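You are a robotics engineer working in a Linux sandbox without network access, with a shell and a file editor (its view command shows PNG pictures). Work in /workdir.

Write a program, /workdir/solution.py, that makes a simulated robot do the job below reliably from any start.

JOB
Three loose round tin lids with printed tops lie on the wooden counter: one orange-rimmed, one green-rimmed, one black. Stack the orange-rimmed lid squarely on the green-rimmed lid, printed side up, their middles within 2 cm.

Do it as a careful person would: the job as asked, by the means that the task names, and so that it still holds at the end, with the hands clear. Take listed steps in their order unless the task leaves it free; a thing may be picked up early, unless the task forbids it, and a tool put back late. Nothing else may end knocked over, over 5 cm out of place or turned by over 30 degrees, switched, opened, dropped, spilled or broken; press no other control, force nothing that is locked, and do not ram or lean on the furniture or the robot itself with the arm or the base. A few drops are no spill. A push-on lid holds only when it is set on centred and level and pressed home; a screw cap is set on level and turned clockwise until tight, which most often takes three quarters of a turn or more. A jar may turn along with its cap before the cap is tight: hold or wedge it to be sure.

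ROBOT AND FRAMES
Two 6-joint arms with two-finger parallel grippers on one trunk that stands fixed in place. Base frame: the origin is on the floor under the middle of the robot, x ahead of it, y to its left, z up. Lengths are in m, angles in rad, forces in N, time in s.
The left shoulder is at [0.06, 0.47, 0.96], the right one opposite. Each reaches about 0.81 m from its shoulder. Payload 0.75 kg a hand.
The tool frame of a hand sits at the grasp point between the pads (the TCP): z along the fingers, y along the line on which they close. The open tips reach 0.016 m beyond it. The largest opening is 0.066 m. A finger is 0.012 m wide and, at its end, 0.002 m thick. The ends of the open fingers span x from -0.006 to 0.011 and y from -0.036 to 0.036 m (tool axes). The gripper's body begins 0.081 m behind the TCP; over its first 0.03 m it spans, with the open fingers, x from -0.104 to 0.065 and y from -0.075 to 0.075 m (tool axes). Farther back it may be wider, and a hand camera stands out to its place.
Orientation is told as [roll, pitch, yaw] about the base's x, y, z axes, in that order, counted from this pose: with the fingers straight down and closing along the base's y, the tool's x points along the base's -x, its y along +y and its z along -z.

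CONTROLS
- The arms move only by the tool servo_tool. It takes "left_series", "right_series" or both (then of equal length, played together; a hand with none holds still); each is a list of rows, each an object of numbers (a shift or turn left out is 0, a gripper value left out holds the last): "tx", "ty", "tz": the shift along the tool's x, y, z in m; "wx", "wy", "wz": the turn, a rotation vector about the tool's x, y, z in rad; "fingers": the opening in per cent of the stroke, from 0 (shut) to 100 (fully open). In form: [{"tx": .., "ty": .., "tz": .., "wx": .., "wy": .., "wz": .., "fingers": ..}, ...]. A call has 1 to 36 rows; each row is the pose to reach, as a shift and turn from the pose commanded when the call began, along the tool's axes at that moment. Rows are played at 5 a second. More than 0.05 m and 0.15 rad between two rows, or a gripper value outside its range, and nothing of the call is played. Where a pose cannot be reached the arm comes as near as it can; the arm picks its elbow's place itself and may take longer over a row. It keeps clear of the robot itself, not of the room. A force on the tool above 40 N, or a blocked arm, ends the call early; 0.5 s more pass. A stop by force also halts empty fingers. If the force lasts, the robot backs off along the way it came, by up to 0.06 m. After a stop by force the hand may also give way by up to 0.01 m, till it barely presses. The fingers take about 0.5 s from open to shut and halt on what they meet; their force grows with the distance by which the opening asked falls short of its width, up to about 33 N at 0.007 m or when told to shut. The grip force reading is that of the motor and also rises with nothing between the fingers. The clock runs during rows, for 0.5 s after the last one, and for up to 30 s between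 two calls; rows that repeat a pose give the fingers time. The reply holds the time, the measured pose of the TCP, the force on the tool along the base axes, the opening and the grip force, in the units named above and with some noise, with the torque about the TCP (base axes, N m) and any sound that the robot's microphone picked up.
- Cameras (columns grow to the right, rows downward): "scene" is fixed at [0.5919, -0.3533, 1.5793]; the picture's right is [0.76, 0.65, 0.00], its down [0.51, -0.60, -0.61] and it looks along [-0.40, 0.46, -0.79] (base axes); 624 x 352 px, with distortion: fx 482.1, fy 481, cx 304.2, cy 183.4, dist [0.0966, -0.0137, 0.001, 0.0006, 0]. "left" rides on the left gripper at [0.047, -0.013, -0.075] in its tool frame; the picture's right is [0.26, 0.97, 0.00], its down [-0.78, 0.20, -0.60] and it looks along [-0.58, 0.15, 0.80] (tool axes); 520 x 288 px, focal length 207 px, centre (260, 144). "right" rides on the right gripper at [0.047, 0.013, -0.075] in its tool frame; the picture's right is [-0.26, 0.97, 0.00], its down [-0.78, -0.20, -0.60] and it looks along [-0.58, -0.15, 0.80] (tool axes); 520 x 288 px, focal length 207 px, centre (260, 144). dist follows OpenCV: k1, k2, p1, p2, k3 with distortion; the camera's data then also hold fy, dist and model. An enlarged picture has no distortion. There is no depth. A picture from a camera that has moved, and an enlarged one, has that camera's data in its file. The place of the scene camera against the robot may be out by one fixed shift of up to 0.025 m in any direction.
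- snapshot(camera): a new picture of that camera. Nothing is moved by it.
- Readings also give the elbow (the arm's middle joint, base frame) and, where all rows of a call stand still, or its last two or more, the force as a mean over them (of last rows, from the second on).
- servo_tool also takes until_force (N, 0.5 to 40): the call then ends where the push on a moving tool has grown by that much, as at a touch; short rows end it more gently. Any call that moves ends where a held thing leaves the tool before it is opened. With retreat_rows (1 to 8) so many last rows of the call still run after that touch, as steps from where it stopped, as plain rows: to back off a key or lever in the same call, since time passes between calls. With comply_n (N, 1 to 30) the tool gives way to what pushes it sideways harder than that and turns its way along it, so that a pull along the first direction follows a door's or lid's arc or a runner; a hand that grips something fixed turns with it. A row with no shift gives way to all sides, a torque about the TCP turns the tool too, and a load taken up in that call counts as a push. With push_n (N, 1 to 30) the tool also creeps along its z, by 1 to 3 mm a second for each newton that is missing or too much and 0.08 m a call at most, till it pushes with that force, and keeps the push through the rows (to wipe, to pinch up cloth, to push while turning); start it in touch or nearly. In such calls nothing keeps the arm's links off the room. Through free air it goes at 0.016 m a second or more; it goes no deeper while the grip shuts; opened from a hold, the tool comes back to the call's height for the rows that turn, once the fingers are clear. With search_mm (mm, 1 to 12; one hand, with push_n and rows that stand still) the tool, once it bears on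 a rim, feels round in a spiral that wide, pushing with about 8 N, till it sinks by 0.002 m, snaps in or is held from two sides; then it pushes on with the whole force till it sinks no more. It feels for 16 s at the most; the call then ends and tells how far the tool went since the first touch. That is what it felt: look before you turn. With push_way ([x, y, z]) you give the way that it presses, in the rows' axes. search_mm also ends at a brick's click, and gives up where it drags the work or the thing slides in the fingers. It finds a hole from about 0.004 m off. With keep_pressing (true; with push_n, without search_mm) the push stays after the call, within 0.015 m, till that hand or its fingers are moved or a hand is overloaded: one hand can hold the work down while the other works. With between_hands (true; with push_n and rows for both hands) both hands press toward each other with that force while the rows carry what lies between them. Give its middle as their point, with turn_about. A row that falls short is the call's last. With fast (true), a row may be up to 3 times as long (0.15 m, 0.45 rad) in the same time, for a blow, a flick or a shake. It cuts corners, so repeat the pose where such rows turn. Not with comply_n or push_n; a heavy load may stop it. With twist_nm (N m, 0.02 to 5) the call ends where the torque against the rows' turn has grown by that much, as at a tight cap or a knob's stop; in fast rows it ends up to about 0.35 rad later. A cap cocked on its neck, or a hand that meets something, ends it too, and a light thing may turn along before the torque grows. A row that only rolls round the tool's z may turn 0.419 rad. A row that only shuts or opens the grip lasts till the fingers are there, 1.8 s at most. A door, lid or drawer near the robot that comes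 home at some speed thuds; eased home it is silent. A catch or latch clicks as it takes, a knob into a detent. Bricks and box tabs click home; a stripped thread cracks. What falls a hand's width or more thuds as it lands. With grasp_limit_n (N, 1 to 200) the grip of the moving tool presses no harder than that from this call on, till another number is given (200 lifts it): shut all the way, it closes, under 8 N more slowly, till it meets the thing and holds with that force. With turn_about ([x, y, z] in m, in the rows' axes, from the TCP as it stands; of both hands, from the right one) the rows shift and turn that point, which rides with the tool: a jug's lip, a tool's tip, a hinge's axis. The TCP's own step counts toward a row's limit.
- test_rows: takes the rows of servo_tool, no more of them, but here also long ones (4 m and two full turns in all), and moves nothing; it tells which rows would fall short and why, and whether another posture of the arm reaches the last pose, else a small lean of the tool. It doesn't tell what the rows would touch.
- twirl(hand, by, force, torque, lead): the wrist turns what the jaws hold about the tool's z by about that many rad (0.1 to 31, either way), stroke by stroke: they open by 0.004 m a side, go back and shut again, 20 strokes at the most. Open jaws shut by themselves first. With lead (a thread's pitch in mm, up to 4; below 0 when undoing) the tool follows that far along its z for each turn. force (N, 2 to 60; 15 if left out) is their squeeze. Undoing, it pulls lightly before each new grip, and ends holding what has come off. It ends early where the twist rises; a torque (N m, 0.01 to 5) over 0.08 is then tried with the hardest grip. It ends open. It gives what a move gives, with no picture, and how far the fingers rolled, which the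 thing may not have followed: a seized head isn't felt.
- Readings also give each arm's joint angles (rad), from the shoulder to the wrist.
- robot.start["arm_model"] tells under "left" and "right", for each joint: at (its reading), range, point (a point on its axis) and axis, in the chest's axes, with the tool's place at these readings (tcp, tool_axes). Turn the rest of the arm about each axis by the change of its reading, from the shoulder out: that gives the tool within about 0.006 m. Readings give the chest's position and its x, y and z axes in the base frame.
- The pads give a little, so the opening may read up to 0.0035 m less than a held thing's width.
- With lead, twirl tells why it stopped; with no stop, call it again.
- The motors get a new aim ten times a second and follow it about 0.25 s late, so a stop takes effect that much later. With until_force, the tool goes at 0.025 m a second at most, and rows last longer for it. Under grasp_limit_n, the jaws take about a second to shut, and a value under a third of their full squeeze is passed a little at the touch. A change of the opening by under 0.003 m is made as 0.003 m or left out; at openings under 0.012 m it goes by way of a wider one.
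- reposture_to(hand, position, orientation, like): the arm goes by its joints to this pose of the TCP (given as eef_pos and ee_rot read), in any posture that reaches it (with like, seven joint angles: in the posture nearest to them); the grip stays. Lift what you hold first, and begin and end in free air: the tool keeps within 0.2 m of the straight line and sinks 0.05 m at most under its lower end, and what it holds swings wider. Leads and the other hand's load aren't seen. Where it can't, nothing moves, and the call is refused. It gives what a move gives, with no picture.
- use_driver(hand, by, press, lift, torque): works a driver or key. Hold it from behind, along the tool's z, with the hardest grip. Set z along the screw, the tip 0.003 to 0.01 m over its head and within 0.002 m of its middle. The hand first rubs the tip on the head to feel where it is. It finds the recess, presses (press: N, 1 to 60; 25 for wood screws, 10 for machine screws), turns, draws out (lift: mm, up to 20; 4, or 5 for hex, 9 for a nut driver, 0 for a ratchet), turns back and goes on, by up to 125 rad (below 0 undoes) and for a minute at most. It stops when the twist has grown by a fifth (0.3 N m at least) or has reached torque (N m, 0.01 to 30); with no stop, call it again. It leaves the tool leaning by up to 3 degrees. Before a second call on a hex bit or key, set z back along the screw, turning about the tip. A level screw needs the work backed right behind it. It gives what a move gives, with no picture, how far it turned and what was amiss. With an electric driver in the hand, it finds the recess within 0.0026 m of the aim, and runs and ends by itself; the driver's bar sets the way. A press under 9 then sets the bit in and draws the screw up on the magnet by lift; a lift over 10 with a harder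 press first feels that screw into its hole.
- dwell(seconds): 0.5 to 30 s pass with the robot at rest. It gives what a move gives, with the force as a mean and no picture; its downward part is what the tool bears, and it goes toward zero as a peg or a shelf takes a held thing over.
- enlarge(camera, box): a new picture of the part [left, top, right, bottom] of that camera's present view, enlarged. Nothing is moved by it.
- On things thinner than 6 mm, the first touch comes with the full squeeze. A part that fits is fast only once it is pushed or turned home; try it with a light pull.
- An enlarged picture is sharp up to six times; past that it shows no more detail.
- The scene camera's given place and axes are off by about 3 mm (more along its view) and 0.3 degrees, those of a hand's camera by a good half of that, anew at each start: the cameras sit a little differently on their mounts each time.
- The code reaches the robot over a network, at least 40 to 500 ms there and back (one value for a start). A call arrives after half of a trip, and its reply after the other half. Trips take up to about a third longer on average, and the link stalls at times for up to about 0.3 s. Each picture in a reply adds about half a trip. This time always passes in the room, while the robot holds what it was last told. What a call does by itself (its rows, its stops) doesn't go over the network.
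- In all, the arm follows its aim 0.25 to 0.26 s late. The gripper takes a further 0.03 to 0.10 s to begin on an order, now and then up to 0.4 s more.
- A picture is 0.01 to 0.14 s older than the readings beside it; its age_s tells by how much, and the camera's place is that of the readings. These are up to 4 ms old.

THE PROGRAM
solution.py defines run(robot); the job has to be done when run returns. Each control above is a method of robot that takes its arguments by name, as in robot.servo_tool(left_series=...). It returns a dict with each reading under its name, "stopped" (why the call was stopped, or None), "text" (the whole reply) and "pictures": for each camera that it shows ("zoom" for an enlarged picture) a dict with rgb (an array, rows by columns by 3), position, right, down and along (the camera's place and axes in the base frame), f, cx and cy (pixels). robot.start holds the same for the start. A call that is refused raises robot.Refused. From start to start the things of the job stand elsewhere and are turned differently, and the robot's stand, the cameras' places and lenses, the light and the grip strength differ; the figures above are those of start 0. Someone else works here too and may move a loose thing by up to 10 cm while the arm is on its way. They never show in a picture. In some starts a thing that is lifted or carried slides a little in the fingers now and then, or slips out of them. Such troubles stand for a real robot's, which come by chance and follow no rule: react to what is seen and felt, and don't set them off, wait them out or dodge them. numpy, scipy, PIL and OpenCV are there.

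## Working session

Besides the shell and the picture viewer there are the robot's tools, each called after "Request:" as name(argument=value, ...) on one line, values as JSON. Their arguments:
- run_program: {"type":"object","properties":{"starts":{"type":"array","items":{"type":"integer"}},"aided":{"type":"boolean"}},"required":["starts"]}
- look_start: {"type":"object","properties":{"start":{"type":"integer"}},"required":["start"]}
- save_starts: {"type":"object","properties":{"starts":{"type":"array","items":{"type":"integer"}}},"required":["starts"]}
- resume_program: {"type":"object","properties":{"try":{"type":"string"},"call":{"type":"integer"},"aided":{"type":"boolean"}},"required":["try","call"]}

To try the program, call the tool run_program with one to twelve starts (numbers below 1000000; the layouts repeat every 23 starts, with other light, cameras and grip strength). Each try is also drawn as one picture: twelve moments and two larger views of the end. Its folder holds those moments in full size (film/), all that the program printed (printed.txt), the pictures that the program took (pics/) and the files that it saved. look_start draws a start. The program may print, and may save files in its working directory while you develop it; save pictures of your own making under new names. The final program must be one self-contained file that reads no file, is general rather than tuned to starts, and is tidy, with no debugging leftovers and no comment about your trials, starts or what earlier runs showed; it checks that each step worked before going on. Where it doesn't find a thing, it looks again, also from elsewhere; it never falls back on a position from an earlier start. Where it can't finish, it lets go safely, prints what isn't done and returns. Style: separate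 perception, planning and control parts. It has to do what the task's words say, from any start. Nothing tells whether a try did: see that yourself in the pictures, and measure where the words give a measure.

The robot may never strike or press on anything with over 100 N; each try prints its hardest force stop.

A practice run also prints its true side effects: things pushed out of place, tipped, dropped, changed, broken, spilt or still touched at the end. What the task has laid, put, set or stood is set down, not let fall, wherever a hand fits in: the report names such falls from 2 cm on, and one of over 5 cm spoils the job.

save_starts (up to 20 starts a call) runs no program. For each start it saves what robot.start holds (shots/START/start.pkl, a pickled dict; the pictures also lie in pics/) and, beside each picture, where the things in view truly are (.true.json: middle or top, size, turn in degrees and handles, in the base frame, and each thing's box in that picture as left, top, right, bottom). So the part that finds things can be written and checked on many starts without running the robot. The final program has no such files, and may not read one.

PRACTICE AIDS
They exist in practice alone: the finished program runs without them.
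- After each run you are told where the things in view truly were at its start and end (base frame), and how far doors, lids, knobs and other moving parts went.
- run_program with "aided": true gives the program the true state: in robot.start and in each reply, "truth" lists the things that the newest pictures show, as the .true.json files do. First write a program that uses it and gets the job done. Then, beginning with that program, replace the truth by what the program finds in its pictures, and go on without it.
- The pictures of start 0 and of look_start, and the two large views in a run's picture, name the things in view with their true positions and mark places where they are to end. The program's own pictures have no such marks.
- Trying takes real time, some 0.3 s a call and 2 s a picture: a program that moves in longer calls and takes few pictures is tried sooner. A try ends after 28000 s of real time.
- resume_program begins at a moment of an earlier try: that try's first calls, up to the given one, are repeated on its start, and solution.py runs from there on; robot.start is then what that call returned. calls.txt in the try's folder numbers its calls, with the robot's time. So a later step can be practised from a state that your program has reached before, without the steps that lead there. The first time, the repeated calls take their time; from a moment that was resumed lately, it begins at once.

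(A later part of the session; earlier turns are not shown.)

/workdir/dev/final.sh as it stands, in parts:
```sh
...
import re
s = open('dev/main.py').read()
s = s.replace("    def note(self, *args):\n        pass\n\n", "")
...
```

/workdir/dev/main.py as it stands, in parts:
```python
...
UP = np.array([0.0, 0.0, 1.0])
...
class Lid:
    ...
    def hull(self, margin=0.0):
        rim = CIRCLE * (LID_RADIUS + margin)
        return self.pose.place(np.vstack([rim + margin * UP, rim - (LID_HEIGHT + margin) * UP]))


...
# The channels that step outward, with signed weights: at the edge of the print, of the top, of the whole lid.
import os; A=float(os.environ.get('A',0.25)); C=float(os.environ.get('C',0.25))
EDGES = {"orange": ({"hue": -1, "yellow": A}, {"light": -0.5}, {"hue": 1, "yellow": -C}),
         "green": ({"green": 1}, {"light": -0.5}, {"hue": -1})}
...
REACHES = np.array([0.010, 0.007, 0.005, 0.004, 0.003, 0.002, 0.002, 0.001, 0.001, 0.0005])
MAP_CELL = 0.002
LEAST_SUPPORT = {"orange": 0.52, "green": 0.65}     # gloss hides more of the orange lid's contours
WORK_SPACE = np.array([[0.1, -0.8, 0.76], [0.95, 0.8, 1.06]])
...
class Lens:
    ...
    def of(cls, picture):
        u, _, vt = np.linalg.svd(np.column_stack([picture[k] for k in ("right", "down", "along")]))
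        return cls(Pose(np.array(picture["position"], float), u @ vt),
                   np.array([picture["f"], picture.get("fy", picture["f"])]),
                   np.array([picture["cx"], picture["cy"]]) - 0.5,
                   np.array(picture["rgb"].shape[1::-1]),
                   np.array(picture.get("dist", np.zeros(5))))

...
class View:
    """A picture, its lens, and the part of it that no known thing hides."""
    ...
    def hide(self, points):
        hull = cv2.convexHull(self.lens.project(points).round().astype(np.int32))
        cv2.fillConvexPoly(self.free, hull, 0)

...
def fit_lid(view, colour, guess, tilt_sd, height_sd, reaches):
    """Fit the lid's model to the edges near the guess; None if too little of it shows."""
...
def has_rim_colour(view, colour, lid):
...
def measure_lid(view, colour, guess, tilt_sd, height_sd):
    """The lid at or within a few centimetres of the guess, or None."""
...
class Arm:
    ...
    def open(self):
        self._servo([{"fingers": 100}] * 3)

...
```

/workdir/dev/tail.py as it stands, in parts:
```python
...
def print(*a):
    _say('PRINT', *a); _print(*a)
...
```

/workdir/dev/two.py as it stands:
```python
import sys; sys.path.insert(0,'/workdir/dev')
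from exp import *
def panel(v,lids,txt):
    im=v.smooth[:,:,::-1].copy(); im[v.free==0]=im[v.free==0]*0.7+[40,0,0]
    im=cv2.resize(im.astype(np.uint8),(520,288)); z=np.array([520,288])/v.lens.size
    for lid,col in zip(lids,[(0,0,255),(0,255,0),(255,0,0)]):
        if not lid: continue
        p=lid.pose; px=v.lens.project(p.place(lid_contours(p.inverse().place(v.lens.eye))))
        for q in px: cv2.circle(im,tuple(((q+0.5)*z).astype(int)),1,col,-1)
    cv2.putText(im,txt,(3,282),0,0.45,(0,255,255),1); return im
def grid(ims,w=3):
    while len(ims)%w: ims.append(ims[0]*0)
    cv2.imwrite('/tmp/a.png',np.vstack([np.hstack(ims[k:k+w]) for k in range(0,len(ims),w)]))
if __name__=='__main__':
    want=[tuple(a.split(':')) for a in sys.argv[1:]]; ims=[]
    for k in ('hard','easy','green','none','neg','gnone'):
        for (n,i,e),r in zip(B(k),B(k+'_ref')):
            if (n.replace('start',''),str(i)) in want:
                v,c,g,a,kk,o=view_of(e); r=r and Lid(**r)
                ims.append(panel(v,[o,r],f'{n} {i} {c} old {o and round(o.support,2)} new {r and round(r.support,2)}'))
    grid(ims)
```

```bash
cd /workdir && python3 - <<'E'
s=open('dev/main.py').read()
def rep(a,b):
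    global s
    assert s.count(a)==1,(s.count(a),a); s=s.replace(a,b)
rep("import os; A=float(os.environ.get('A',0.25)); C=float(os.environ.get('C',0.25))\n","")
rep('"yellow": A}','"yellow": 0.1}'); rep('"yellow": -C}','"yellow": -0.1}')
rep('"orange": 0.52,','"orange": 0.6,')
open('dev/main.py','w').write(s)
E
W=300 python3 dev/bench.py green gbright gdark stack stackdark stackbright gnone easy dark neg; cat > /tmp/t7.py <<'E'
import sys,json; sys.path.insert(0,'/workdir/dev')
from two import *
def load(run,n):
    p=json.load(open(f'/workdir/runs/{run}/pics/{n}.json')); p['rgb']=cv2.imread(f'/workdir/runs/{run}/pics/{n}.png')[...,::-1]
    return View(Lens.of(p),p['rgb'])
ims=[]
for n in ('046_zoom','051_zoom','056_zoom','061_zoom'):
    v=load('018_start1013',n); o=measure_lid(v,'orange',Lid(np.array([0.448,-0.045,0.92]),UP),0.1,0.02)
    if not o: print(n,'no orange'); continue
    v.hide(o.hull(0.0005)); g0=Lid(o.bottom,o.normal); g=measure_lid(v,'green',g0,0.02,0.02); f=M.fit_lid(v,'green',g0,0.02,0.02,M.REACHES[4:])
    print(n,round(o.support,2),g and (round(g.support,2),((o.bottom-g.top)*1000).round(1)),f and (round(f.support,2),has_rim_colour(v,'green',f),((o.bottom-f.top)*1000).round(1)))
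    v.smooth*=1.6; v.smooth=v.smooth.clip(0,255); ims.append(panel(v,[f],n))
grid(ims,2)
E
python3 /tmp/t7.py
```

```text
green found 118 of 122 support [0.7  0.72 0.89 0.95] time 0.13      off 4 missed 4 009_112:67 missed (0.71); 009_112:118 missed (0.66); 009_112:124 missed (0.65); 009_112:154 off 8.5 (0.70 vs 0.83); 009_112:171 missed (0.68); 014_222:35 off 7.1 (0.82 vs 1.00); 015_224:41 off 3.1 (0.97 vs 0.98); 015_225:133 off 2.7 (1.00 vs 1.00)
gbright found 89 of 99 support [0.68 0.7  0.85 0.94] time 0.18      off 4 missed 10 009_112:50 off 2.7 (0.76 vs 0.91); 009_112:108 off 4.4 (0.79 vs 0.89); 009_114:113 missed (0.91); 010_112:54 missed (0.95); 012_120:110 missed (0.96); 012_120:111 missed (0.86); 014_222:35 off 7.0 (0.82 vs 1.00); 015_216:18 missed (0.97); 015_224:41 missed (0.98); 015_225:5 missed (0.97); 015_225:52
gdark found 98 of 99 support [0.7  0.75 0.81 0.85] time 0.31      off 13 missed 1 009_112:50 off 2.8 (0.86 vs 0.91); 009_112:91 off 5.1 (0.90 vs 1.00); 009_112:108 off 4.0 (0.87 vs 0.89); 009_114:49 off 2.5 (0.81 vs 1.00); 010_121:27 missed (1.00); 012_212:64 off 4.4 (0.80 vs 1.00); 012_212:123 off 4.8 (0.79 vs 0.98); 012_213:93 off 3.0 (0.79 vs 0.98); 014_219:33 off 5.8 (0.87 vs
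stack found 36 of 36 support [0.93 0.94 0.95 1.  ] time 0.02      off 0 missed 0 
stackdark found 36 of 36 support [0.71 0.72 0.77 0.81] time 0.32      off 13 missed 0 011_201:15 off 4.0 (0.72 vs 1.00); 011_204:15 off 3.1 (0.90 vs 1.00); 011_206:15 off 2.4 (0.85 vs 1.00); 011_209:15 off 9.3 (0.85 vs 0.97); 011_210:15 off 2.2 (0.78 vs 1.00); 016_111:129 off 2.7 (0.81 vs 1.00); 016_111:162 off 5.5 (0.78 vs 0.95); 016_217:129 off 3.1 (0.85 vs 1.00); 016_217:160 off 4
stackbright found 36 of 36 support [0.92 0.93 0.97 1.  ] time 0.01      off 0 missed 0 
gnone found 8 of 195 support [0.67 0.67 0.68 0.78] time 0.31      off 4 missed 6 009_112:89 missed (0.65); 009_112:133 missed (0.73); 009_112:149 missed (0.63); 009_112:175 off 20.9 (0.68 vs 0.57); 009_112:230 missed (0.63); 009_112:291 off 4.2 (0.69 vs 0.54); 009_112:300 off 4.1 (0.76 vs 0.89); 009_112:322 off 7.8 (0.80 vs 0.87); 015_225:159 missed (0.66); 015_225:161 missed (0
easy found 222 of 222 support [0.8  0.88 0.93 0.95] time 0.09      off 2 missed 0 012_212:189 off 2.7 (1.00 vs 0.99); 014_219:54 off 6.0 (1.00 vs 0.91)
dark found 92 of 92 support [0.61 0.76 0.86 0.91] time 0.21      off 4 missed 0 009_115:177 off 4.8 (0.69 vs 0.76); 010_116:108 off 2.8 (0.61 vs 0.76); 012_212:172 off 2.5 (0.86 vs 0.78); 015_224:66 off 3.5 (0.62 vs 0.75)
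neg found 0 of 209 support [0. 0. 0. 0.] time 0.36      off 0 missed 0 
046_zoom 0.96 None (np.float64(1.0), False, array([-2.5,  2.3,  0.4]))
051_zoom 0.95 None (np.float64(1.0), False, array([-1.6,  1.5, -1.1]))
056_zoom 0.95 None (np.float64(1.0), False, array([-2. ,  1.8, -0.4]))
061_zoom 0.95 None (np.float64(1.0), False, array([-2.2,  2. , -0.1]))
```

View /tmp/a.png

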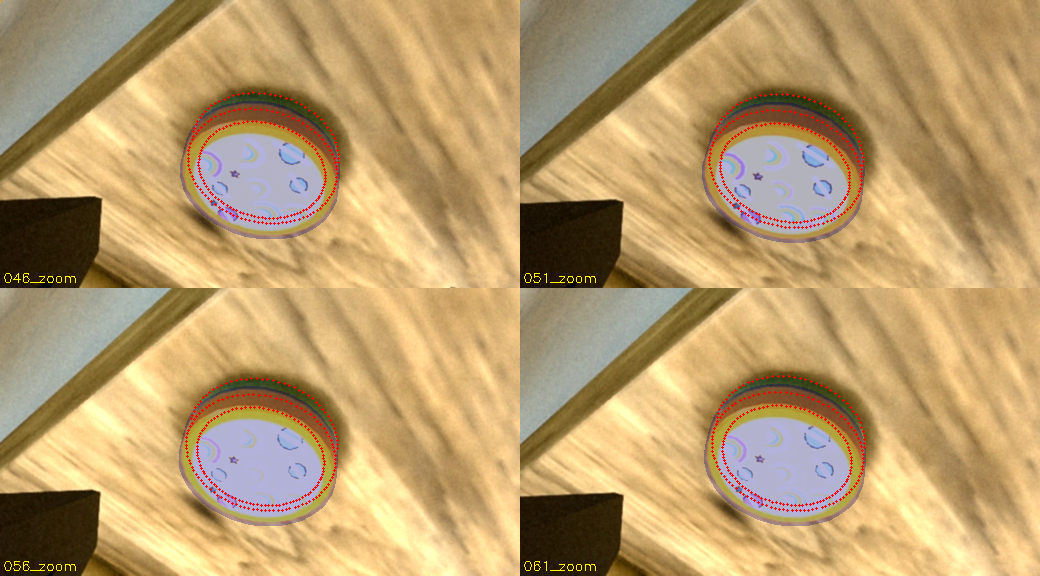

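```bash
cd /workdir; wc -l dev/main.py; sed -n 1,520p dev/main.py
```

```text
1041 dev/main.py
"""Stack the orange-rimmed tin lid on the green-rimmed one.

The scene camera finds the lids roughly. From there on the hand's own camera guides the hand: it
measures each lid against the fingertips, and the hand's true tilt against the level lids.
Lengths are in m, angles in rad.
"""
from contextlib import suppress
from dataclasses import dataclass, field, replace
from itertools import product

import cv2
import numpy as np
from scipy.ndimage import gaussian_filter1d, map_coordinates
from scipy.spatial.transform import Rotation

# ----------------------------------------------------------------------------------------------
# Geometry
# ----------------------------------------------------------------------------------------------

UP = np.array([0.0, 0.0, 1.0])
FINGERS_DOWN = np.diag([-1.0, 1.0, -1.0])
ANGLES = np.linspace(0, 2 * np.pi, 96, endpoint=False)
CIRCLE = np.column_stack([np.cos(ANGLES), np.sin(ANGLES), np.zeros_like(ANGLES)])

LID_RADIUS = 0.0295
LID_HEIGHT = 0.009
LID_CHAMFER = 0.001
PRINT_RADIUS = 0.0251

FULL_OPENING = 0.066
# Outline of a fingertip as the hand camera sees it (tool axes, y counted from the pad's face).
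FINGER_OUTLINE = np.array([[0.0120, 0.0132, -0.004], [0.0092, 0.0, 0.016],
                           [-0.0010, 0.0, 0.016], [-0.0081, 0.0018, -0.004]])
# Midway between those corners of the two fingertips that are lowest when the hand leans outward.
TIP = FINGER_OUTLINE[1]


def unit(vectors):
    return vectors / np.maximum(np.linalg.norm(vectors, axis=-1, keepdims=True), 1e-12)


def turn(rotvec):
    return Rotation.from_rotvec(rotvec).as_matrix()


def rotvec_of(matrix):
    return Rotation.from_matrix(matrix).as_rotvec()


def angle_between(a, b):
    return np.arctan2(np.linalg.norm(np.cross(a, b)), a @ b)


def swing(a, b):
    """The least rotation that takes direction a to direction b."""
    return turn(unit(np.cross(a, b)) * angle_between(a, b))


def level_direction(heading):
    return np.array([np.cos(heading), np.sin(heading), 0.0])


@dataclass
class Pose:
    position: np.ndarray
    rotation: np.ndarray

    def __matmul__(self, other):
        return Pose(self.place(other.position), self.rotation @ other.rotation)

    def inverse(self):
        return Pose(-self.rotation.T @ self.position, self.rotation.T)

    def place(self, points):
        return self.position + points @ self.rotation.T

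    def shifted(self, shift):
        return Pose(self.position + shift, self.rotation)


@dataclass
class Lid:
    top: np.ndarray         # middle of the printed face
    normal: np.ndarray      # out of the printed face
    support: float = 0.0    # share of its visible contours that the picture confirms

    @property
    def bottom(self):
        return self.top - LID_HEIGHT * self.normal

    @property
    def is_flat(self):
        """A lid that leans on another is tilted by more."""
        return angle_between(self.normal, UP) < np.radians(6)

    @property
    def pose(self):
        return Pose(self.top, swing(UP, self.normal))

    def carried_by(self, pose):
        return replace(self, top=pose.place(self.top), normal=pose.rotation @ self.normal)

    def hull(self, margin=0.0):
        rim = CIRCLE * (LID_RADIUS + margin)
        return self.pose.place(np.vstack([rim + margin * UP, rim - (LID_HEIGHT + margin) * UP]))


def finger_outline(sign, opening):
    return (FINGER_OUTLINE + [0.0, opening / 2, 0.0]) * [1, sign, 1]


# ----------------------------------------------------------------------------------------------
# Perception
# ----------------------------------------------------------------------------------------------

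# The channels that step outward, with signed weights: at the edge of the print, of the top, of the whole lid.
EDGES = {"orange": ({"hue": -1, "yellow": 0.1}, {"light": -0.5}, {"hue": 1, "yellow": -0.1}),
         "green": ({"green": 1}, {"light": -0.5}, {"hue": -1})}
# How far from the model's contours edges are sought, round by round.
REACHES = np.array([0.010, 0.007, 0.005, 0.004, 0.003, 0.002, 0.002, 0.001, 0.001, 0.0005])
MAP_CELL = 0.002
LEAST_SUPPORT = {"orange": 0.6, "green": 0.65}     # gloss hides more of the orange lid's contours
WORK_SPACE = np.array([[0.1, -0.8, 0.76], [0.95, 0.8, 1.06]])
NEIGHBOURHOOD = np.array([[-0.25, -0.25, -0.03], [0.25, 0.25, 0.03]])


@dataclass
class Lens:
    pose: Pose              # columns of its rotation: right, down, along
    focal: np.ndarray
    middle: np.ndarray
    size: np.ndarray
    distortion: np.ndarray

    @classmethod
    def of(cls, picture):
        u, _, vt = np.linalg.svd(np.column_stack([picture[k] for k in ("right", "down", "along")]))
        return cls(Pose(np.array(picture["position"], float), u @ vt),
                   np.array([picture["f"], picture.get("fy", picture["f"])]),
                   np.array([picture["cx"], picture["cy"]]) - 0.5,
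                   np.array(picture["rgb"].shape[1::-1]),
                   np.array(picture.get("dist", np.zeros(5))))

    @property
    def eye(self):
        return self.pose.position

    def project(self, points):
        local = (points - self.eye) @ self.pose.rotation
        flat = np.clip(local[..., :2] / np.maximum(local[..., 2:], 1e-3), -50, 50)
        if self.distortion.any():
            k1, k2, p1, p2, k3 = self.distortion
            x, y = np.moveaxis(np.clip(flat, -1.5, 1.5), -1, 0)
            r2 = x * x + y * y
            gain = 1 + r2 * (k1 + r2 * (k2 + r2 * k3))
            flat = np.stack([x * gain + 2 * p1 * x * y + p2 * (r2 + 2 * x * x),
                             y * gain + 2 * p2 * x * y + p1 * (r2 + 2 * y * y)], -1)
        return flat * self.focal + self.middle

    def shows(self, point):
        return bool((np.abs(self.project(point) / self.size - 0.5) < 0.55).all())

    def pixels_per_metre(self, point):
        return self.focal[0] / max((point - self.eye) @ self.pose.rotation[:, 2], 0.03)

    def box_around(self, points):
        """A box of the picture's shape that holds the points, as far as the picture does."""
        pixels = np.clip(self.project(points), 0, self.size)
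        low, high = pixels.min(0), pixels.max(0)
        half = self.size / 2 * np.clip(((high - low) / self.size).max(), 1 / 6, 0.9)
        centre = np.clip((low + high) / 2, half, self.size - half)
        return [int(round(value)) for value in np.r_[centre - half, centre + half]]


class View:
    """A picture, its lens, and the part of it that no known thing hides."""

    def __init__(self, lens, rgb):
        self.lens = lens
        self.smooth = cv2.GaussianBlur(np.asarray(rgb, np.float32), (0, 0), 0.6)
        red, green, blue = cv2.split(np.log(self.smooth + 8.0))
        self.channels = {"hue": green - red, "yellow": green - blue, "green": 2 * green - red - blue,
                         "light": green}
        self.free = np.ones(red.shape, np.uint8)

    def hide(self, points):
        hull = cv2.convexHull(self.lens.project(points).round().astype(np.int32))
        cv2.fillConvexPoly(self.free, hull, 0)

    def sees(self, pixels):
        return map_coordinates(self.free, [pixels[..., 1], pixels[..., 0]], order=0) > 0

    def pixels_of(self, points):
        """Where the picture shows these points, leaving out the hidden ones."""
        pixels = self.lens.project(points)
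        return pixels[self.sees(pixels)]

    def sample(self, image, pixels):
        return map_coordinates(image, [pixels[..., 1], pixels[..., 0]], order=1, mode="nearest")

    def contour(self, points, tangents):
        """Pixels of a contour in space, and the picture's normals to it."""
        pixels = self.lens.project(points)
        along = unit(self.lens.project(points + 1e-4 * tangents) - pixels)
        return pixels, np.column_stack([-along[:, 1], along[:, 0]])

    def find_edges(self, images, pixels, normals, reach):
        """Place and steepness of the best rise in any of the images along each normal."""
        steps = np.arange(-reach - 1.5, reach + 1.51, 0.5)
        lines = pixels[:, None] + steps[:, None] * normals[:, None]
        profiles = np.array([self.sample(image, lines) for image in images])
        slope = 2 * gaussian_filter1d(profiles, 1.2, order=1, mode="nearest").max(0)
        inner = slope[:, 1:-1]
        peaks = (inner >= slope[:, :-2]) & (inner > slope[:, 2:])
        merit = np.where(peaks, inner * np.exp(-0.5 * (steps[1:-1] / reach) ** 2), 0)
        best = merit.argmax(1) + 1
        a, b, c = (slope[np.arange(len(pixels)), best + k] for k in (-1, 0, 1))
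        offset = steps[best] + 0.25 * np.clip((a - c) / np.minimum(a - 2 * b + c, -1e-9), -1, 1)
        return pixels + offset[:, None] * normals, np.where(merit.max(1) > 0, b, 0)


def robust_fit(misses, x, usable, reach, prior):
    """Gauss-Newton steps that shrink misses(x) (pixels) and prior @ x, discounting outliers."""
    for _ in range(4):
        miss = misses(x)
        jacobian = np.column_stack([misses(x + step) - miss for step in 1e-5 * np.eye(len(x))]) / 1e-5
        weight = usable / np.sqrt(1 + (4 * miss / reach) ** 2) / (0.75 * reach)
        x = x - np.linalg.lstsq(np.vstack([jacobian * weight[:, None], prior]),
                                np.r_[miss * weight, prior @ x], rcond=None)[0]
    return x


def lid_contours(eye):
    """The edge of the print, the edge of the top and the outline seen from eye, in the lid's own axes."""
    def outermost(corners):
        radius, level = corners[(across_view @ corners.T).argmax(1)].T
        return CIRCLE * radius[:, None] + np.outer(level, UP)

    section = np.array([[LID_RADIUS - LID_CHAMFER, 0], [LID_RADIUS, -LID_CHAMFER],
                        [LID_RADIUS, -LID_HEIGHT]])
    across_view = np.column_stack([np.full(len(CIRCLE), eye[2]), LID_RADIUS - CIRCLE @ eye])
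    return np.vstack([CIRCLE * PRINT_RADIUS, outermost(section[:2]), outermost(section)])


def fit_lid(view, colour, guess, tilt_sd, height_sd, reaches):
    """Fit the lid's model to the edges near the guess; None if too little of it shows."""
    lens, start = view.lens, guess.pose
    tangents = np.tile(np.cross(UP, CIRCLE), (3, 1))
    parts = np.split(np.arange(len(tangents)), 3)
    cues = [[weight * view.channels[name] for name, weight in edge.items()] for edge in EDGES[colour]]
    prior = np.diag([0, 0, 1 / height_sd, 1 / tilt_sd, 1 / tilt_sd])

    def pose_of(x):
        return start @ Pose(x[:3], turn([x[3], x[4], 0]))

    def misses(x):
        return ((lens.project(pose_of(x).place(model)) - found) * normals).sum(1)

    x = np.zeros(5)
    for metres in reaches:
        pose = pose_of(x)
        scale = lens.pixels_per_metre(pose.position)
        reach = max(2.0, metres * scale)
        model = lid_contours(pose.inverse().place(lens.eye))
        pixels, normals = view.contour(pose.place(model), tangents @ pose.rotation.T)
        found, steepness = pixels.copy(), np.zeros(len(model))
        for part, images in zip(parts, cues):
            found[part], steepness[part] = view.find_edges(images, pixels[part], normals[part], reach)
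        visible = view.sees(pixels + 2 * normals) & view.sees(pixels - 2 * normals)
        usable = visible & (steepness > 0.008) & view.sees(found)
        if usable.sum() < 16:
            return None
        x = robust_fit(misses, x, usable, reach, prior)
        if np.abs(x[3:]).max() > 1.0 or np.linalg.norm(x[:3]) > 0.1:
            return None
    confirmed = usable & (np.abs(misses(x)) < max(0.8, 0.0004 * scale))
    # On the far side the top's edge is also the outline, and counts once.
    _, top, outline = parts
    foot = model[outline, 2] < -LID_HEIGHT / 2
    confirmed[top] |= confirmed[outline] & ~foot
    visible[outline] &= foot & (colour == "green")      # an orange foot is lost in its own shadow
    pose = pose_of(x)
    return Lid(pose.position, pose.rotation[:, 2], confirmed[visible].sum() / max(visible.sum(), 28))


def has_rim_colour(view, colour, lid):
    ring = CIRCLE * (PRINT_RADIUS + LID_RADIUS - LID_CHAMFER) / 2
    facing = CIRCLE @ lid.pose.inverse().place(view.lens.eye) > LID_RADIUS
    wall = CIRCLE[facing] * LID_RADIUS - LID_HEIGHT / 2 * UP
    pixels = view.pixels_of(lid.pose.place(np.vstack([ring, wall])))
    if len(pixels) < 8:
        return False
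    hue, yellow, green = (view.sample(view.channels[name], pixels) for name in ("hue", "yellow", "green"))
    if colour == "orange":      # gloss may wash out much of a rim, and reflections may tint it
        return np.percentile(hue, 25) < -0.15 and np.percentile(yellow, 80) > 1.0 and np.median(yellow) > 0
    return np.percentile(hue, 80) > -0.1 and np.percentile(green, 80) > 0.18


def shows_print(view, lid):
    """Whether the lid's face has spots of other colours or is dazzlingly pale; its underside is neither."""
    face = np.vstack([CIRCLE * radius for radius in np.linspace(0.1, 0.9, 9) * PRINT_RADIUS])
    pixels = view.pixels_of(lid.pose.place(face))
    hue, level = view.sample(view.channels["hue"], pixels), view.sample(view.smooth[..., 1], pixels)
    return len(pixels) > 0 and (np.percentile(hue, 98) > np.median(hue) + 0.07 or np.median(level) > 235)


def level_grid(middle, half):
    xs, ys = (np.arange(-extent, extent, MAP_CELL) for extent in half * np.ones(2))
    return middle + np.stack([*np.meshgrid(xs, ys, indexing="ij"), np.zeros((len(xs), len(ys)))], -1)


def grids_through(space, eye):
    """Level grids through a box of space, spaced so that a lid's size in the picture changes evenly."""
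    low, high = space
    farthest, nearest = np.maximum(eye[2] - space[:, 2], 0.05)
    depths = np.geomspace(farthest, nearest, 2 + int(np.log(farthest / nearest) / 0.07))
    return [level_grid(np.r_[(low + high)[:2] / 2, eye[2] - depth], (high - low)[:2] / 2) for depth in depths]


def ring_response(view, colour, grid):
    """How much each place of a level grid looks like the middle of that lid's top."""
    away = unit(grid[..., :2] - view.lens.eye[:2])
    scale = view.lens.focal[0] / np.linalg.norm(grid.mean((0, 1)) - view.lens.eye)

    def edge_field(edge, drop):
        channel, sign = next(iter(edge.items()))
        pixels = view.lens.project(grid - drop * UP).astype(np.float32)
        smooth = cv2.GaussianBlur(view.channels[channel], (0, 0), max(0.3, 0.4 * MAP_CELL * scale))
        flat = cv2.remap(smooth, pixels, None, cv2.INTER_LINEAR, borderMode=cv2.BORDER_REPLICATE)
        seen = cv2.remap(view.free, pixels, None, cv2.INTER_NEAREST)
        slope = np.stack(np.gradient(flat), -1) * seen[..., None]
        return sign * slope / (np.linalg.norm(slope, axis=-1, keepdims=True) + 0.03)

    def votes(field, radius):
        span = np.arange(-18, 19) * MAP_CELL
        offsets = np.stack(np.meshgrid(span, span, indexing="ij"), -1)
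        band = np.exp(-0.5 * ((np.linalg.norm(offsets, axis=-1) - radius) / (0.6 * MAP_CELL)) ** 2)
        kernel = unit(offsets) * (band / band.sum())[..., None]
        return sum(cv2.filter2D(field[..., k].astype(np.float32), -1, kernel[..., k],
                                borderType=cv2.BORDER_CONSTANT) for k in (0, 1))

    print_edge, _, outline_edge = EDGES[colour]
    far, near = edge_field(outline_edge, 0.0), edge_field(outline_edge, LID_HEIGHT)
    outline = far * ((far * away).sum(-1) > 0)[..., None] + near * ((near * away).sum(-1) < 0)[..., None]
    return votes(outline, LID_RADIUS) + votes(edge_field(print_edge, 0.0), PRINT_RADIUS)


def lid_candidates(view, colour, grids, count=3):
    """The likeliest places of a level lid, best first, one for each line of sight."""
    eye, peaks = view.lens.eye, []
    for grid in grids:
        response = ring_response(view, colour, grid)
        crest = (response == cv2.dilate(response, np.ones((11, 11)))) & (response > 0.15)
        peaks += zip(response[crest], grid[crest])
    chosen = []
    for _, top in sorted(peaks, key=lambda peak: -peak[0]):
        sight = unit(top - eye)
        if all(np.linalg.norm(np.cross(lid.top - eye, sight)) > LID_RADIUS / 2 for lid in chosen):
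            chosen.append(Lid(top, UP))
        if len(chosen) == count:
            break
    return chosen


def measure_lid(view, colour, guess, tilt_sd, height_sd):
    """The lid at or within a few centimetres of the guess, or None."""
    def seeds():
        yield guess
        sight = guess.top - view.lens.eye
        shares = np.linspace(-1, 1, 7) * min(0.12, 3 * height_sd / abs(sight[2]))
        for lid in lid_candidates(view, colour, [level_grid(guess.top + s * sight, 0.07) for s in shares]):
            yield replace(lid, normal=guess.normal)

    def fit(seed, reach):
        return fit_lid(view, colour, seed, tilt_sd, height_sd, REACHES[REACHES <= reach])

    def fits():
        yield fit(guess, 0.002)
        for seed in seeds():
            rough = fit(seed, 0.010)
            if rough:
                yield rough
                # A strong edge next to a faint one may have drawn the model askew, or made it too large.
                yield fit(replace(rough, normal=seed.normal), 0.002)
                yield fit(Lid(rough.top + 0.08 * (rough.top - view.lens.eye), seed.normal), 0.004)

    best, to_beat = None, LEAST_SUPPORT[colour]
    for lid in fits():
        if lid and lid.support > to_beat and has_rim_colour(view, colour, lid):
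            if colour == "green" or shows_print(view, lid):     # the green lid's print may be covered
                best, to_beat = lid, lid.support
        if to_beat > 0.92:
            break
    return best


def fit_mount_shift(view, tool):
    """How far the hand camera sits from its given place (tool axes), told by the open fingertips."""
    shares = np.linspace(0.25, 0.75, 10)[:, None]
    points, tangents = [], []
    for sign in (1, -1):
        corners = finger_outline(sign, FULL_OPENING)
        for a, b in zip(corners, corners[1:]):
            points.append(a + shares * (b - a))
            tangents.append(np.tile(sign * unit(b - a), (len(shares), 1)))
    points, tangents = np.vstack(points), np.vstack(tangents) @ tool.rotation.T

    def misses(shift):
        return ((view.lens.project(tool.place(points - shift)) - found) * normals).sum(1)

    shift = np.zeros(3)
    for reach in (10, 6, 3, 2):
        pixels, normals = view.contour(tool.place(points - shift), tangents)
        found, steepness = view.find_edges([view.smooth[..., 1]], pixels, normals, reach)
        shift = robust_fit(misses, shift, steepness > 3, reach, np.eye(3) / 0.005)
    confirmed = (steepness > 3) & (np.abs(misses(shift)) < 0.6)
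    return shift if confirmed.mean() > 0.6 else None


def clutter_around(view, lid):
    """Points of the counter around a lid where the picture shows something else than wood."""
    points = level_grid(lid.bottom, 0.07)[::2, ::2].reshape(-1, 3)
    view.hide(lid.hull(0.002))
    pixels = view.lens.project(points)
    seen = view.sees(pixels)
    if not seen.any():
        return points[seen]
    hue, yellow = (view.sample(view.channels[name], pixels[seen]) for name in ("hue", "yellow"))
    return points[seen][(hue > np.median(hue) + 0.12) | (yellow < 0.4 * np.median(yellow))]


class Camera:
    """Takes pictures and finds lids in them."""

    def __init__(self, robot, name):
        self.robot, self.name = robot, name
        self.given = Lens.of(robot.start["pictures"][name])
        self.levelled = True

    def lens(self):
        return self.given

    def view_of(self, picture):
        return View(Lens.of(picture), picture["rgb"])

    def whole(self):
        return self.view_of(self.robot.snapshot(camera=self.name)["pictures"][self.name])

    def close_up(self, lids, margin=0.012):
        box = self.lens().box_around(np.vstack([lid.hull(margin) for lid in lids]))
        return self.view_of(self.robot.enlarge(camera=self.name, box=box)["pictures"]["zoom"])

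    def search(self, colour, near=None, behind=None):
        """Look for a lid where it was last seen, all around, and under a lid that it may lie behind."""
        def masked(view):
            if behind:
                view.hide(behind.hull(0.0005))
            return view

        def guesses():
            if near and self.lens().shows(near.top):
                yield near
            grids = grids_through(near.top + NEIGHBOURHOOD if near else WORK_SPACE, self.lens().eye)
            yield from lid_candidates(masked(self.whole()), colour, grids)
            if behind:
                yield Lid(behind.bottom, UP)

        def inspect(guess):
            view = masked(self.close_up([guess], margin=0.02))
            return measure_lid(view, colour, guess, self.tilt_sd(colour), height_sd=0.02)

        for guess in guesses():
            lid = inspect(guess)
            if lid and np.linalg.norm(lid.top - guess.top) > 0.02:      # the close-up may have cut it off
                lid = inspect(replace(lid, normal=guess.normal))
            if lid and angle_between(lid.normal, UP) < 0.5:
                return lid
        return None

    def tilt_sd(self, colour):
        """How far off level a lid may look. The orange one may be leaning on another."""
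        return 0.1 if colour == "orange" or not self.levelled else 0.02


class HandCamera(Camera):
    """The camera of one hand. It gives places in that arm's readings, set level by the lids."""

    def __init__(self, robot, arm):
        super().__init__(robot, arm.side)
        self.arm = arm
        self.mount = arm.reading.inverse() @ self.given.pose
        self.calibrated = self.levelled = False

    def lens(self):
        return replace(self.given, pose=self.arm.tool @ self.mount)

    def view_of(self, picture):
        view = View(replace(Lens.of(picture), pose=self.lens().pose), picture["rgb"])
        for sign in (1, -1):
            back, near, far, inner = finger_outline(sign, self.arm.opening - 0.002)
            finger = np.array([near + 3.5 * (back - near), near, far, far + 3.5 * (inner - far)])
            view.hide(self.arm.tool.place(np.vstack([finger + [0.001, 0, 0.001], finger - [0.001, 0, 0]])))
        return view

    def calibrate(self):
        if not self.calibrated:
            shift = fit_mount_shift(self.whole(), self.arm.tool)
            if shift is not None:
                self.mount, self.calibrated = self.mount.shifted(shift), True

    def search(self, colour, near=None, behind=None):
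        lid = super().search(colour, near, behind)
        if not lid or behind:
            return lid
        if self.levelled:
            return self.level_by(lid)
        self.levelled = True
        return self.align(lid, UP if not near or near.is_flat else near.normal)

    def level_by(self, lid):
```

```bash
cd /workdir; cat /tmp/t7.py; cat dev/bench.py; cat dev/final.sh
```

```text
import sys,json; sys.path.insert(0,'/workdir/dev')
from two import *
def load(run,n):
    p=json.load(open(f'/workdir/runs/{run}/pics/{n}.json')); p['rgb']=cv2.imread(f'/workdir/runs/{run}/pics/{n}.png')[...,::-1]
    return View(Lens.of(p),p['rgb'])
ims=[]
for n in ('046_zoom','051_zoom','056_zoom','061_zoom'):
    v=load('018_start1013',n); o=measure_lid(v,'orange',Lid(np.array([0.448,-0.045,0.92]),UP),0.1,0.02)
    if not o: print(n,'no orange'); continue
    v.hide(o.hull(0.0005)); g0=Lid(o.bottom,o.normal); g=measure_lid(v,'green',g0,0.02,0.02); f=M.fit_lid(v,'green',g0,0.02,0.02,M.REACHES[4:])
    print(n,round(o.support,2),g and (round(g.support,2),((o.bottom-g.top)*1000).round(1)),f and (round(f.support,2),has_rim_colour(v,'green',f),((o.bottom-f.top)*1000).round(1)))
    v.smooth*=1.6; v.smooth=v.smooth.clip(0,255); ims.append(panel(v,[f],n))
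grid(ims,2)
import os; os.environ['OMP_NUM_THREADS']='1'; os.environ['OPENBLAS_NUM_THREADS']='1'
import sys; sys.path.insert(0,'/workdir/dev')
from exp import *
from ref import args
from multiprocessing import Pool
cv2.setNumThreads(1)
def one(item):
    n,i,e=item; v,c,g,a,k,r=view_of(e); t=time.process_time()
    l=M.measure_lid(v,c,g,*args(a,k)); return l and l.__dict__, time.process_time()-t
if __name__=='__main__':
  for k in sys.argv[1:] or ('hard','easy','none','neg','green','gnone'):
    S=B(k); R=B(k+'_ref')
    with Pool(2) as p: O=p.map(one,S,chunksize=4)
    pickle.dump([o for o,t in O],open(f'/tmp/bench/{k}_new.pkl','wb'))
    bad=[]; found=0
    for (n,i,e),r,(o,t) in zip(S,R,O):
        found+=bool(o); name=f"{n.replace('start','')}:{i}"
        if o and r and np.linalg.norm(o['top']-r['top'])>0.002: bad.append('%s off %.1f (%.2f vs %.2f)'%(name,1000*np.linalg.norm(o['top']-r['top']),o['support'],r['support']))
        elif not o and r and r['support']>0.62: bad.append('%s missed (%.2f)'%(name,r['support']))
        elif o and not r: bad.append('%s extra (%.2f)'%(name,o['support']))
    print(k,'found',found,'of',len(S),'support',np.percentile([o['support'] for o,t in O if o] or [0],[0,5,25,50]).round(2),'time %.2f'%np.mean([t for o,t in O]),end=''); print('      off',sum(' off ' in b for b in bad),'missed',sum('missed' in b for b in bad), '; '.join(bad)[:int(os.environ.get('W',0))])
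cd /workdir && python3 - <<'PY'
import re
s = open('dev/main.py').read()
s = s.replace("    def note(self, *args):\n        pass\n\n", "")
s = re.sub(r"^ *self\.note\(.*\)\n", "", s, flags=re.M)
assert "note" not in s
open('solution.py', 'w').write(s)
PY
python3 -c "import solution"
```

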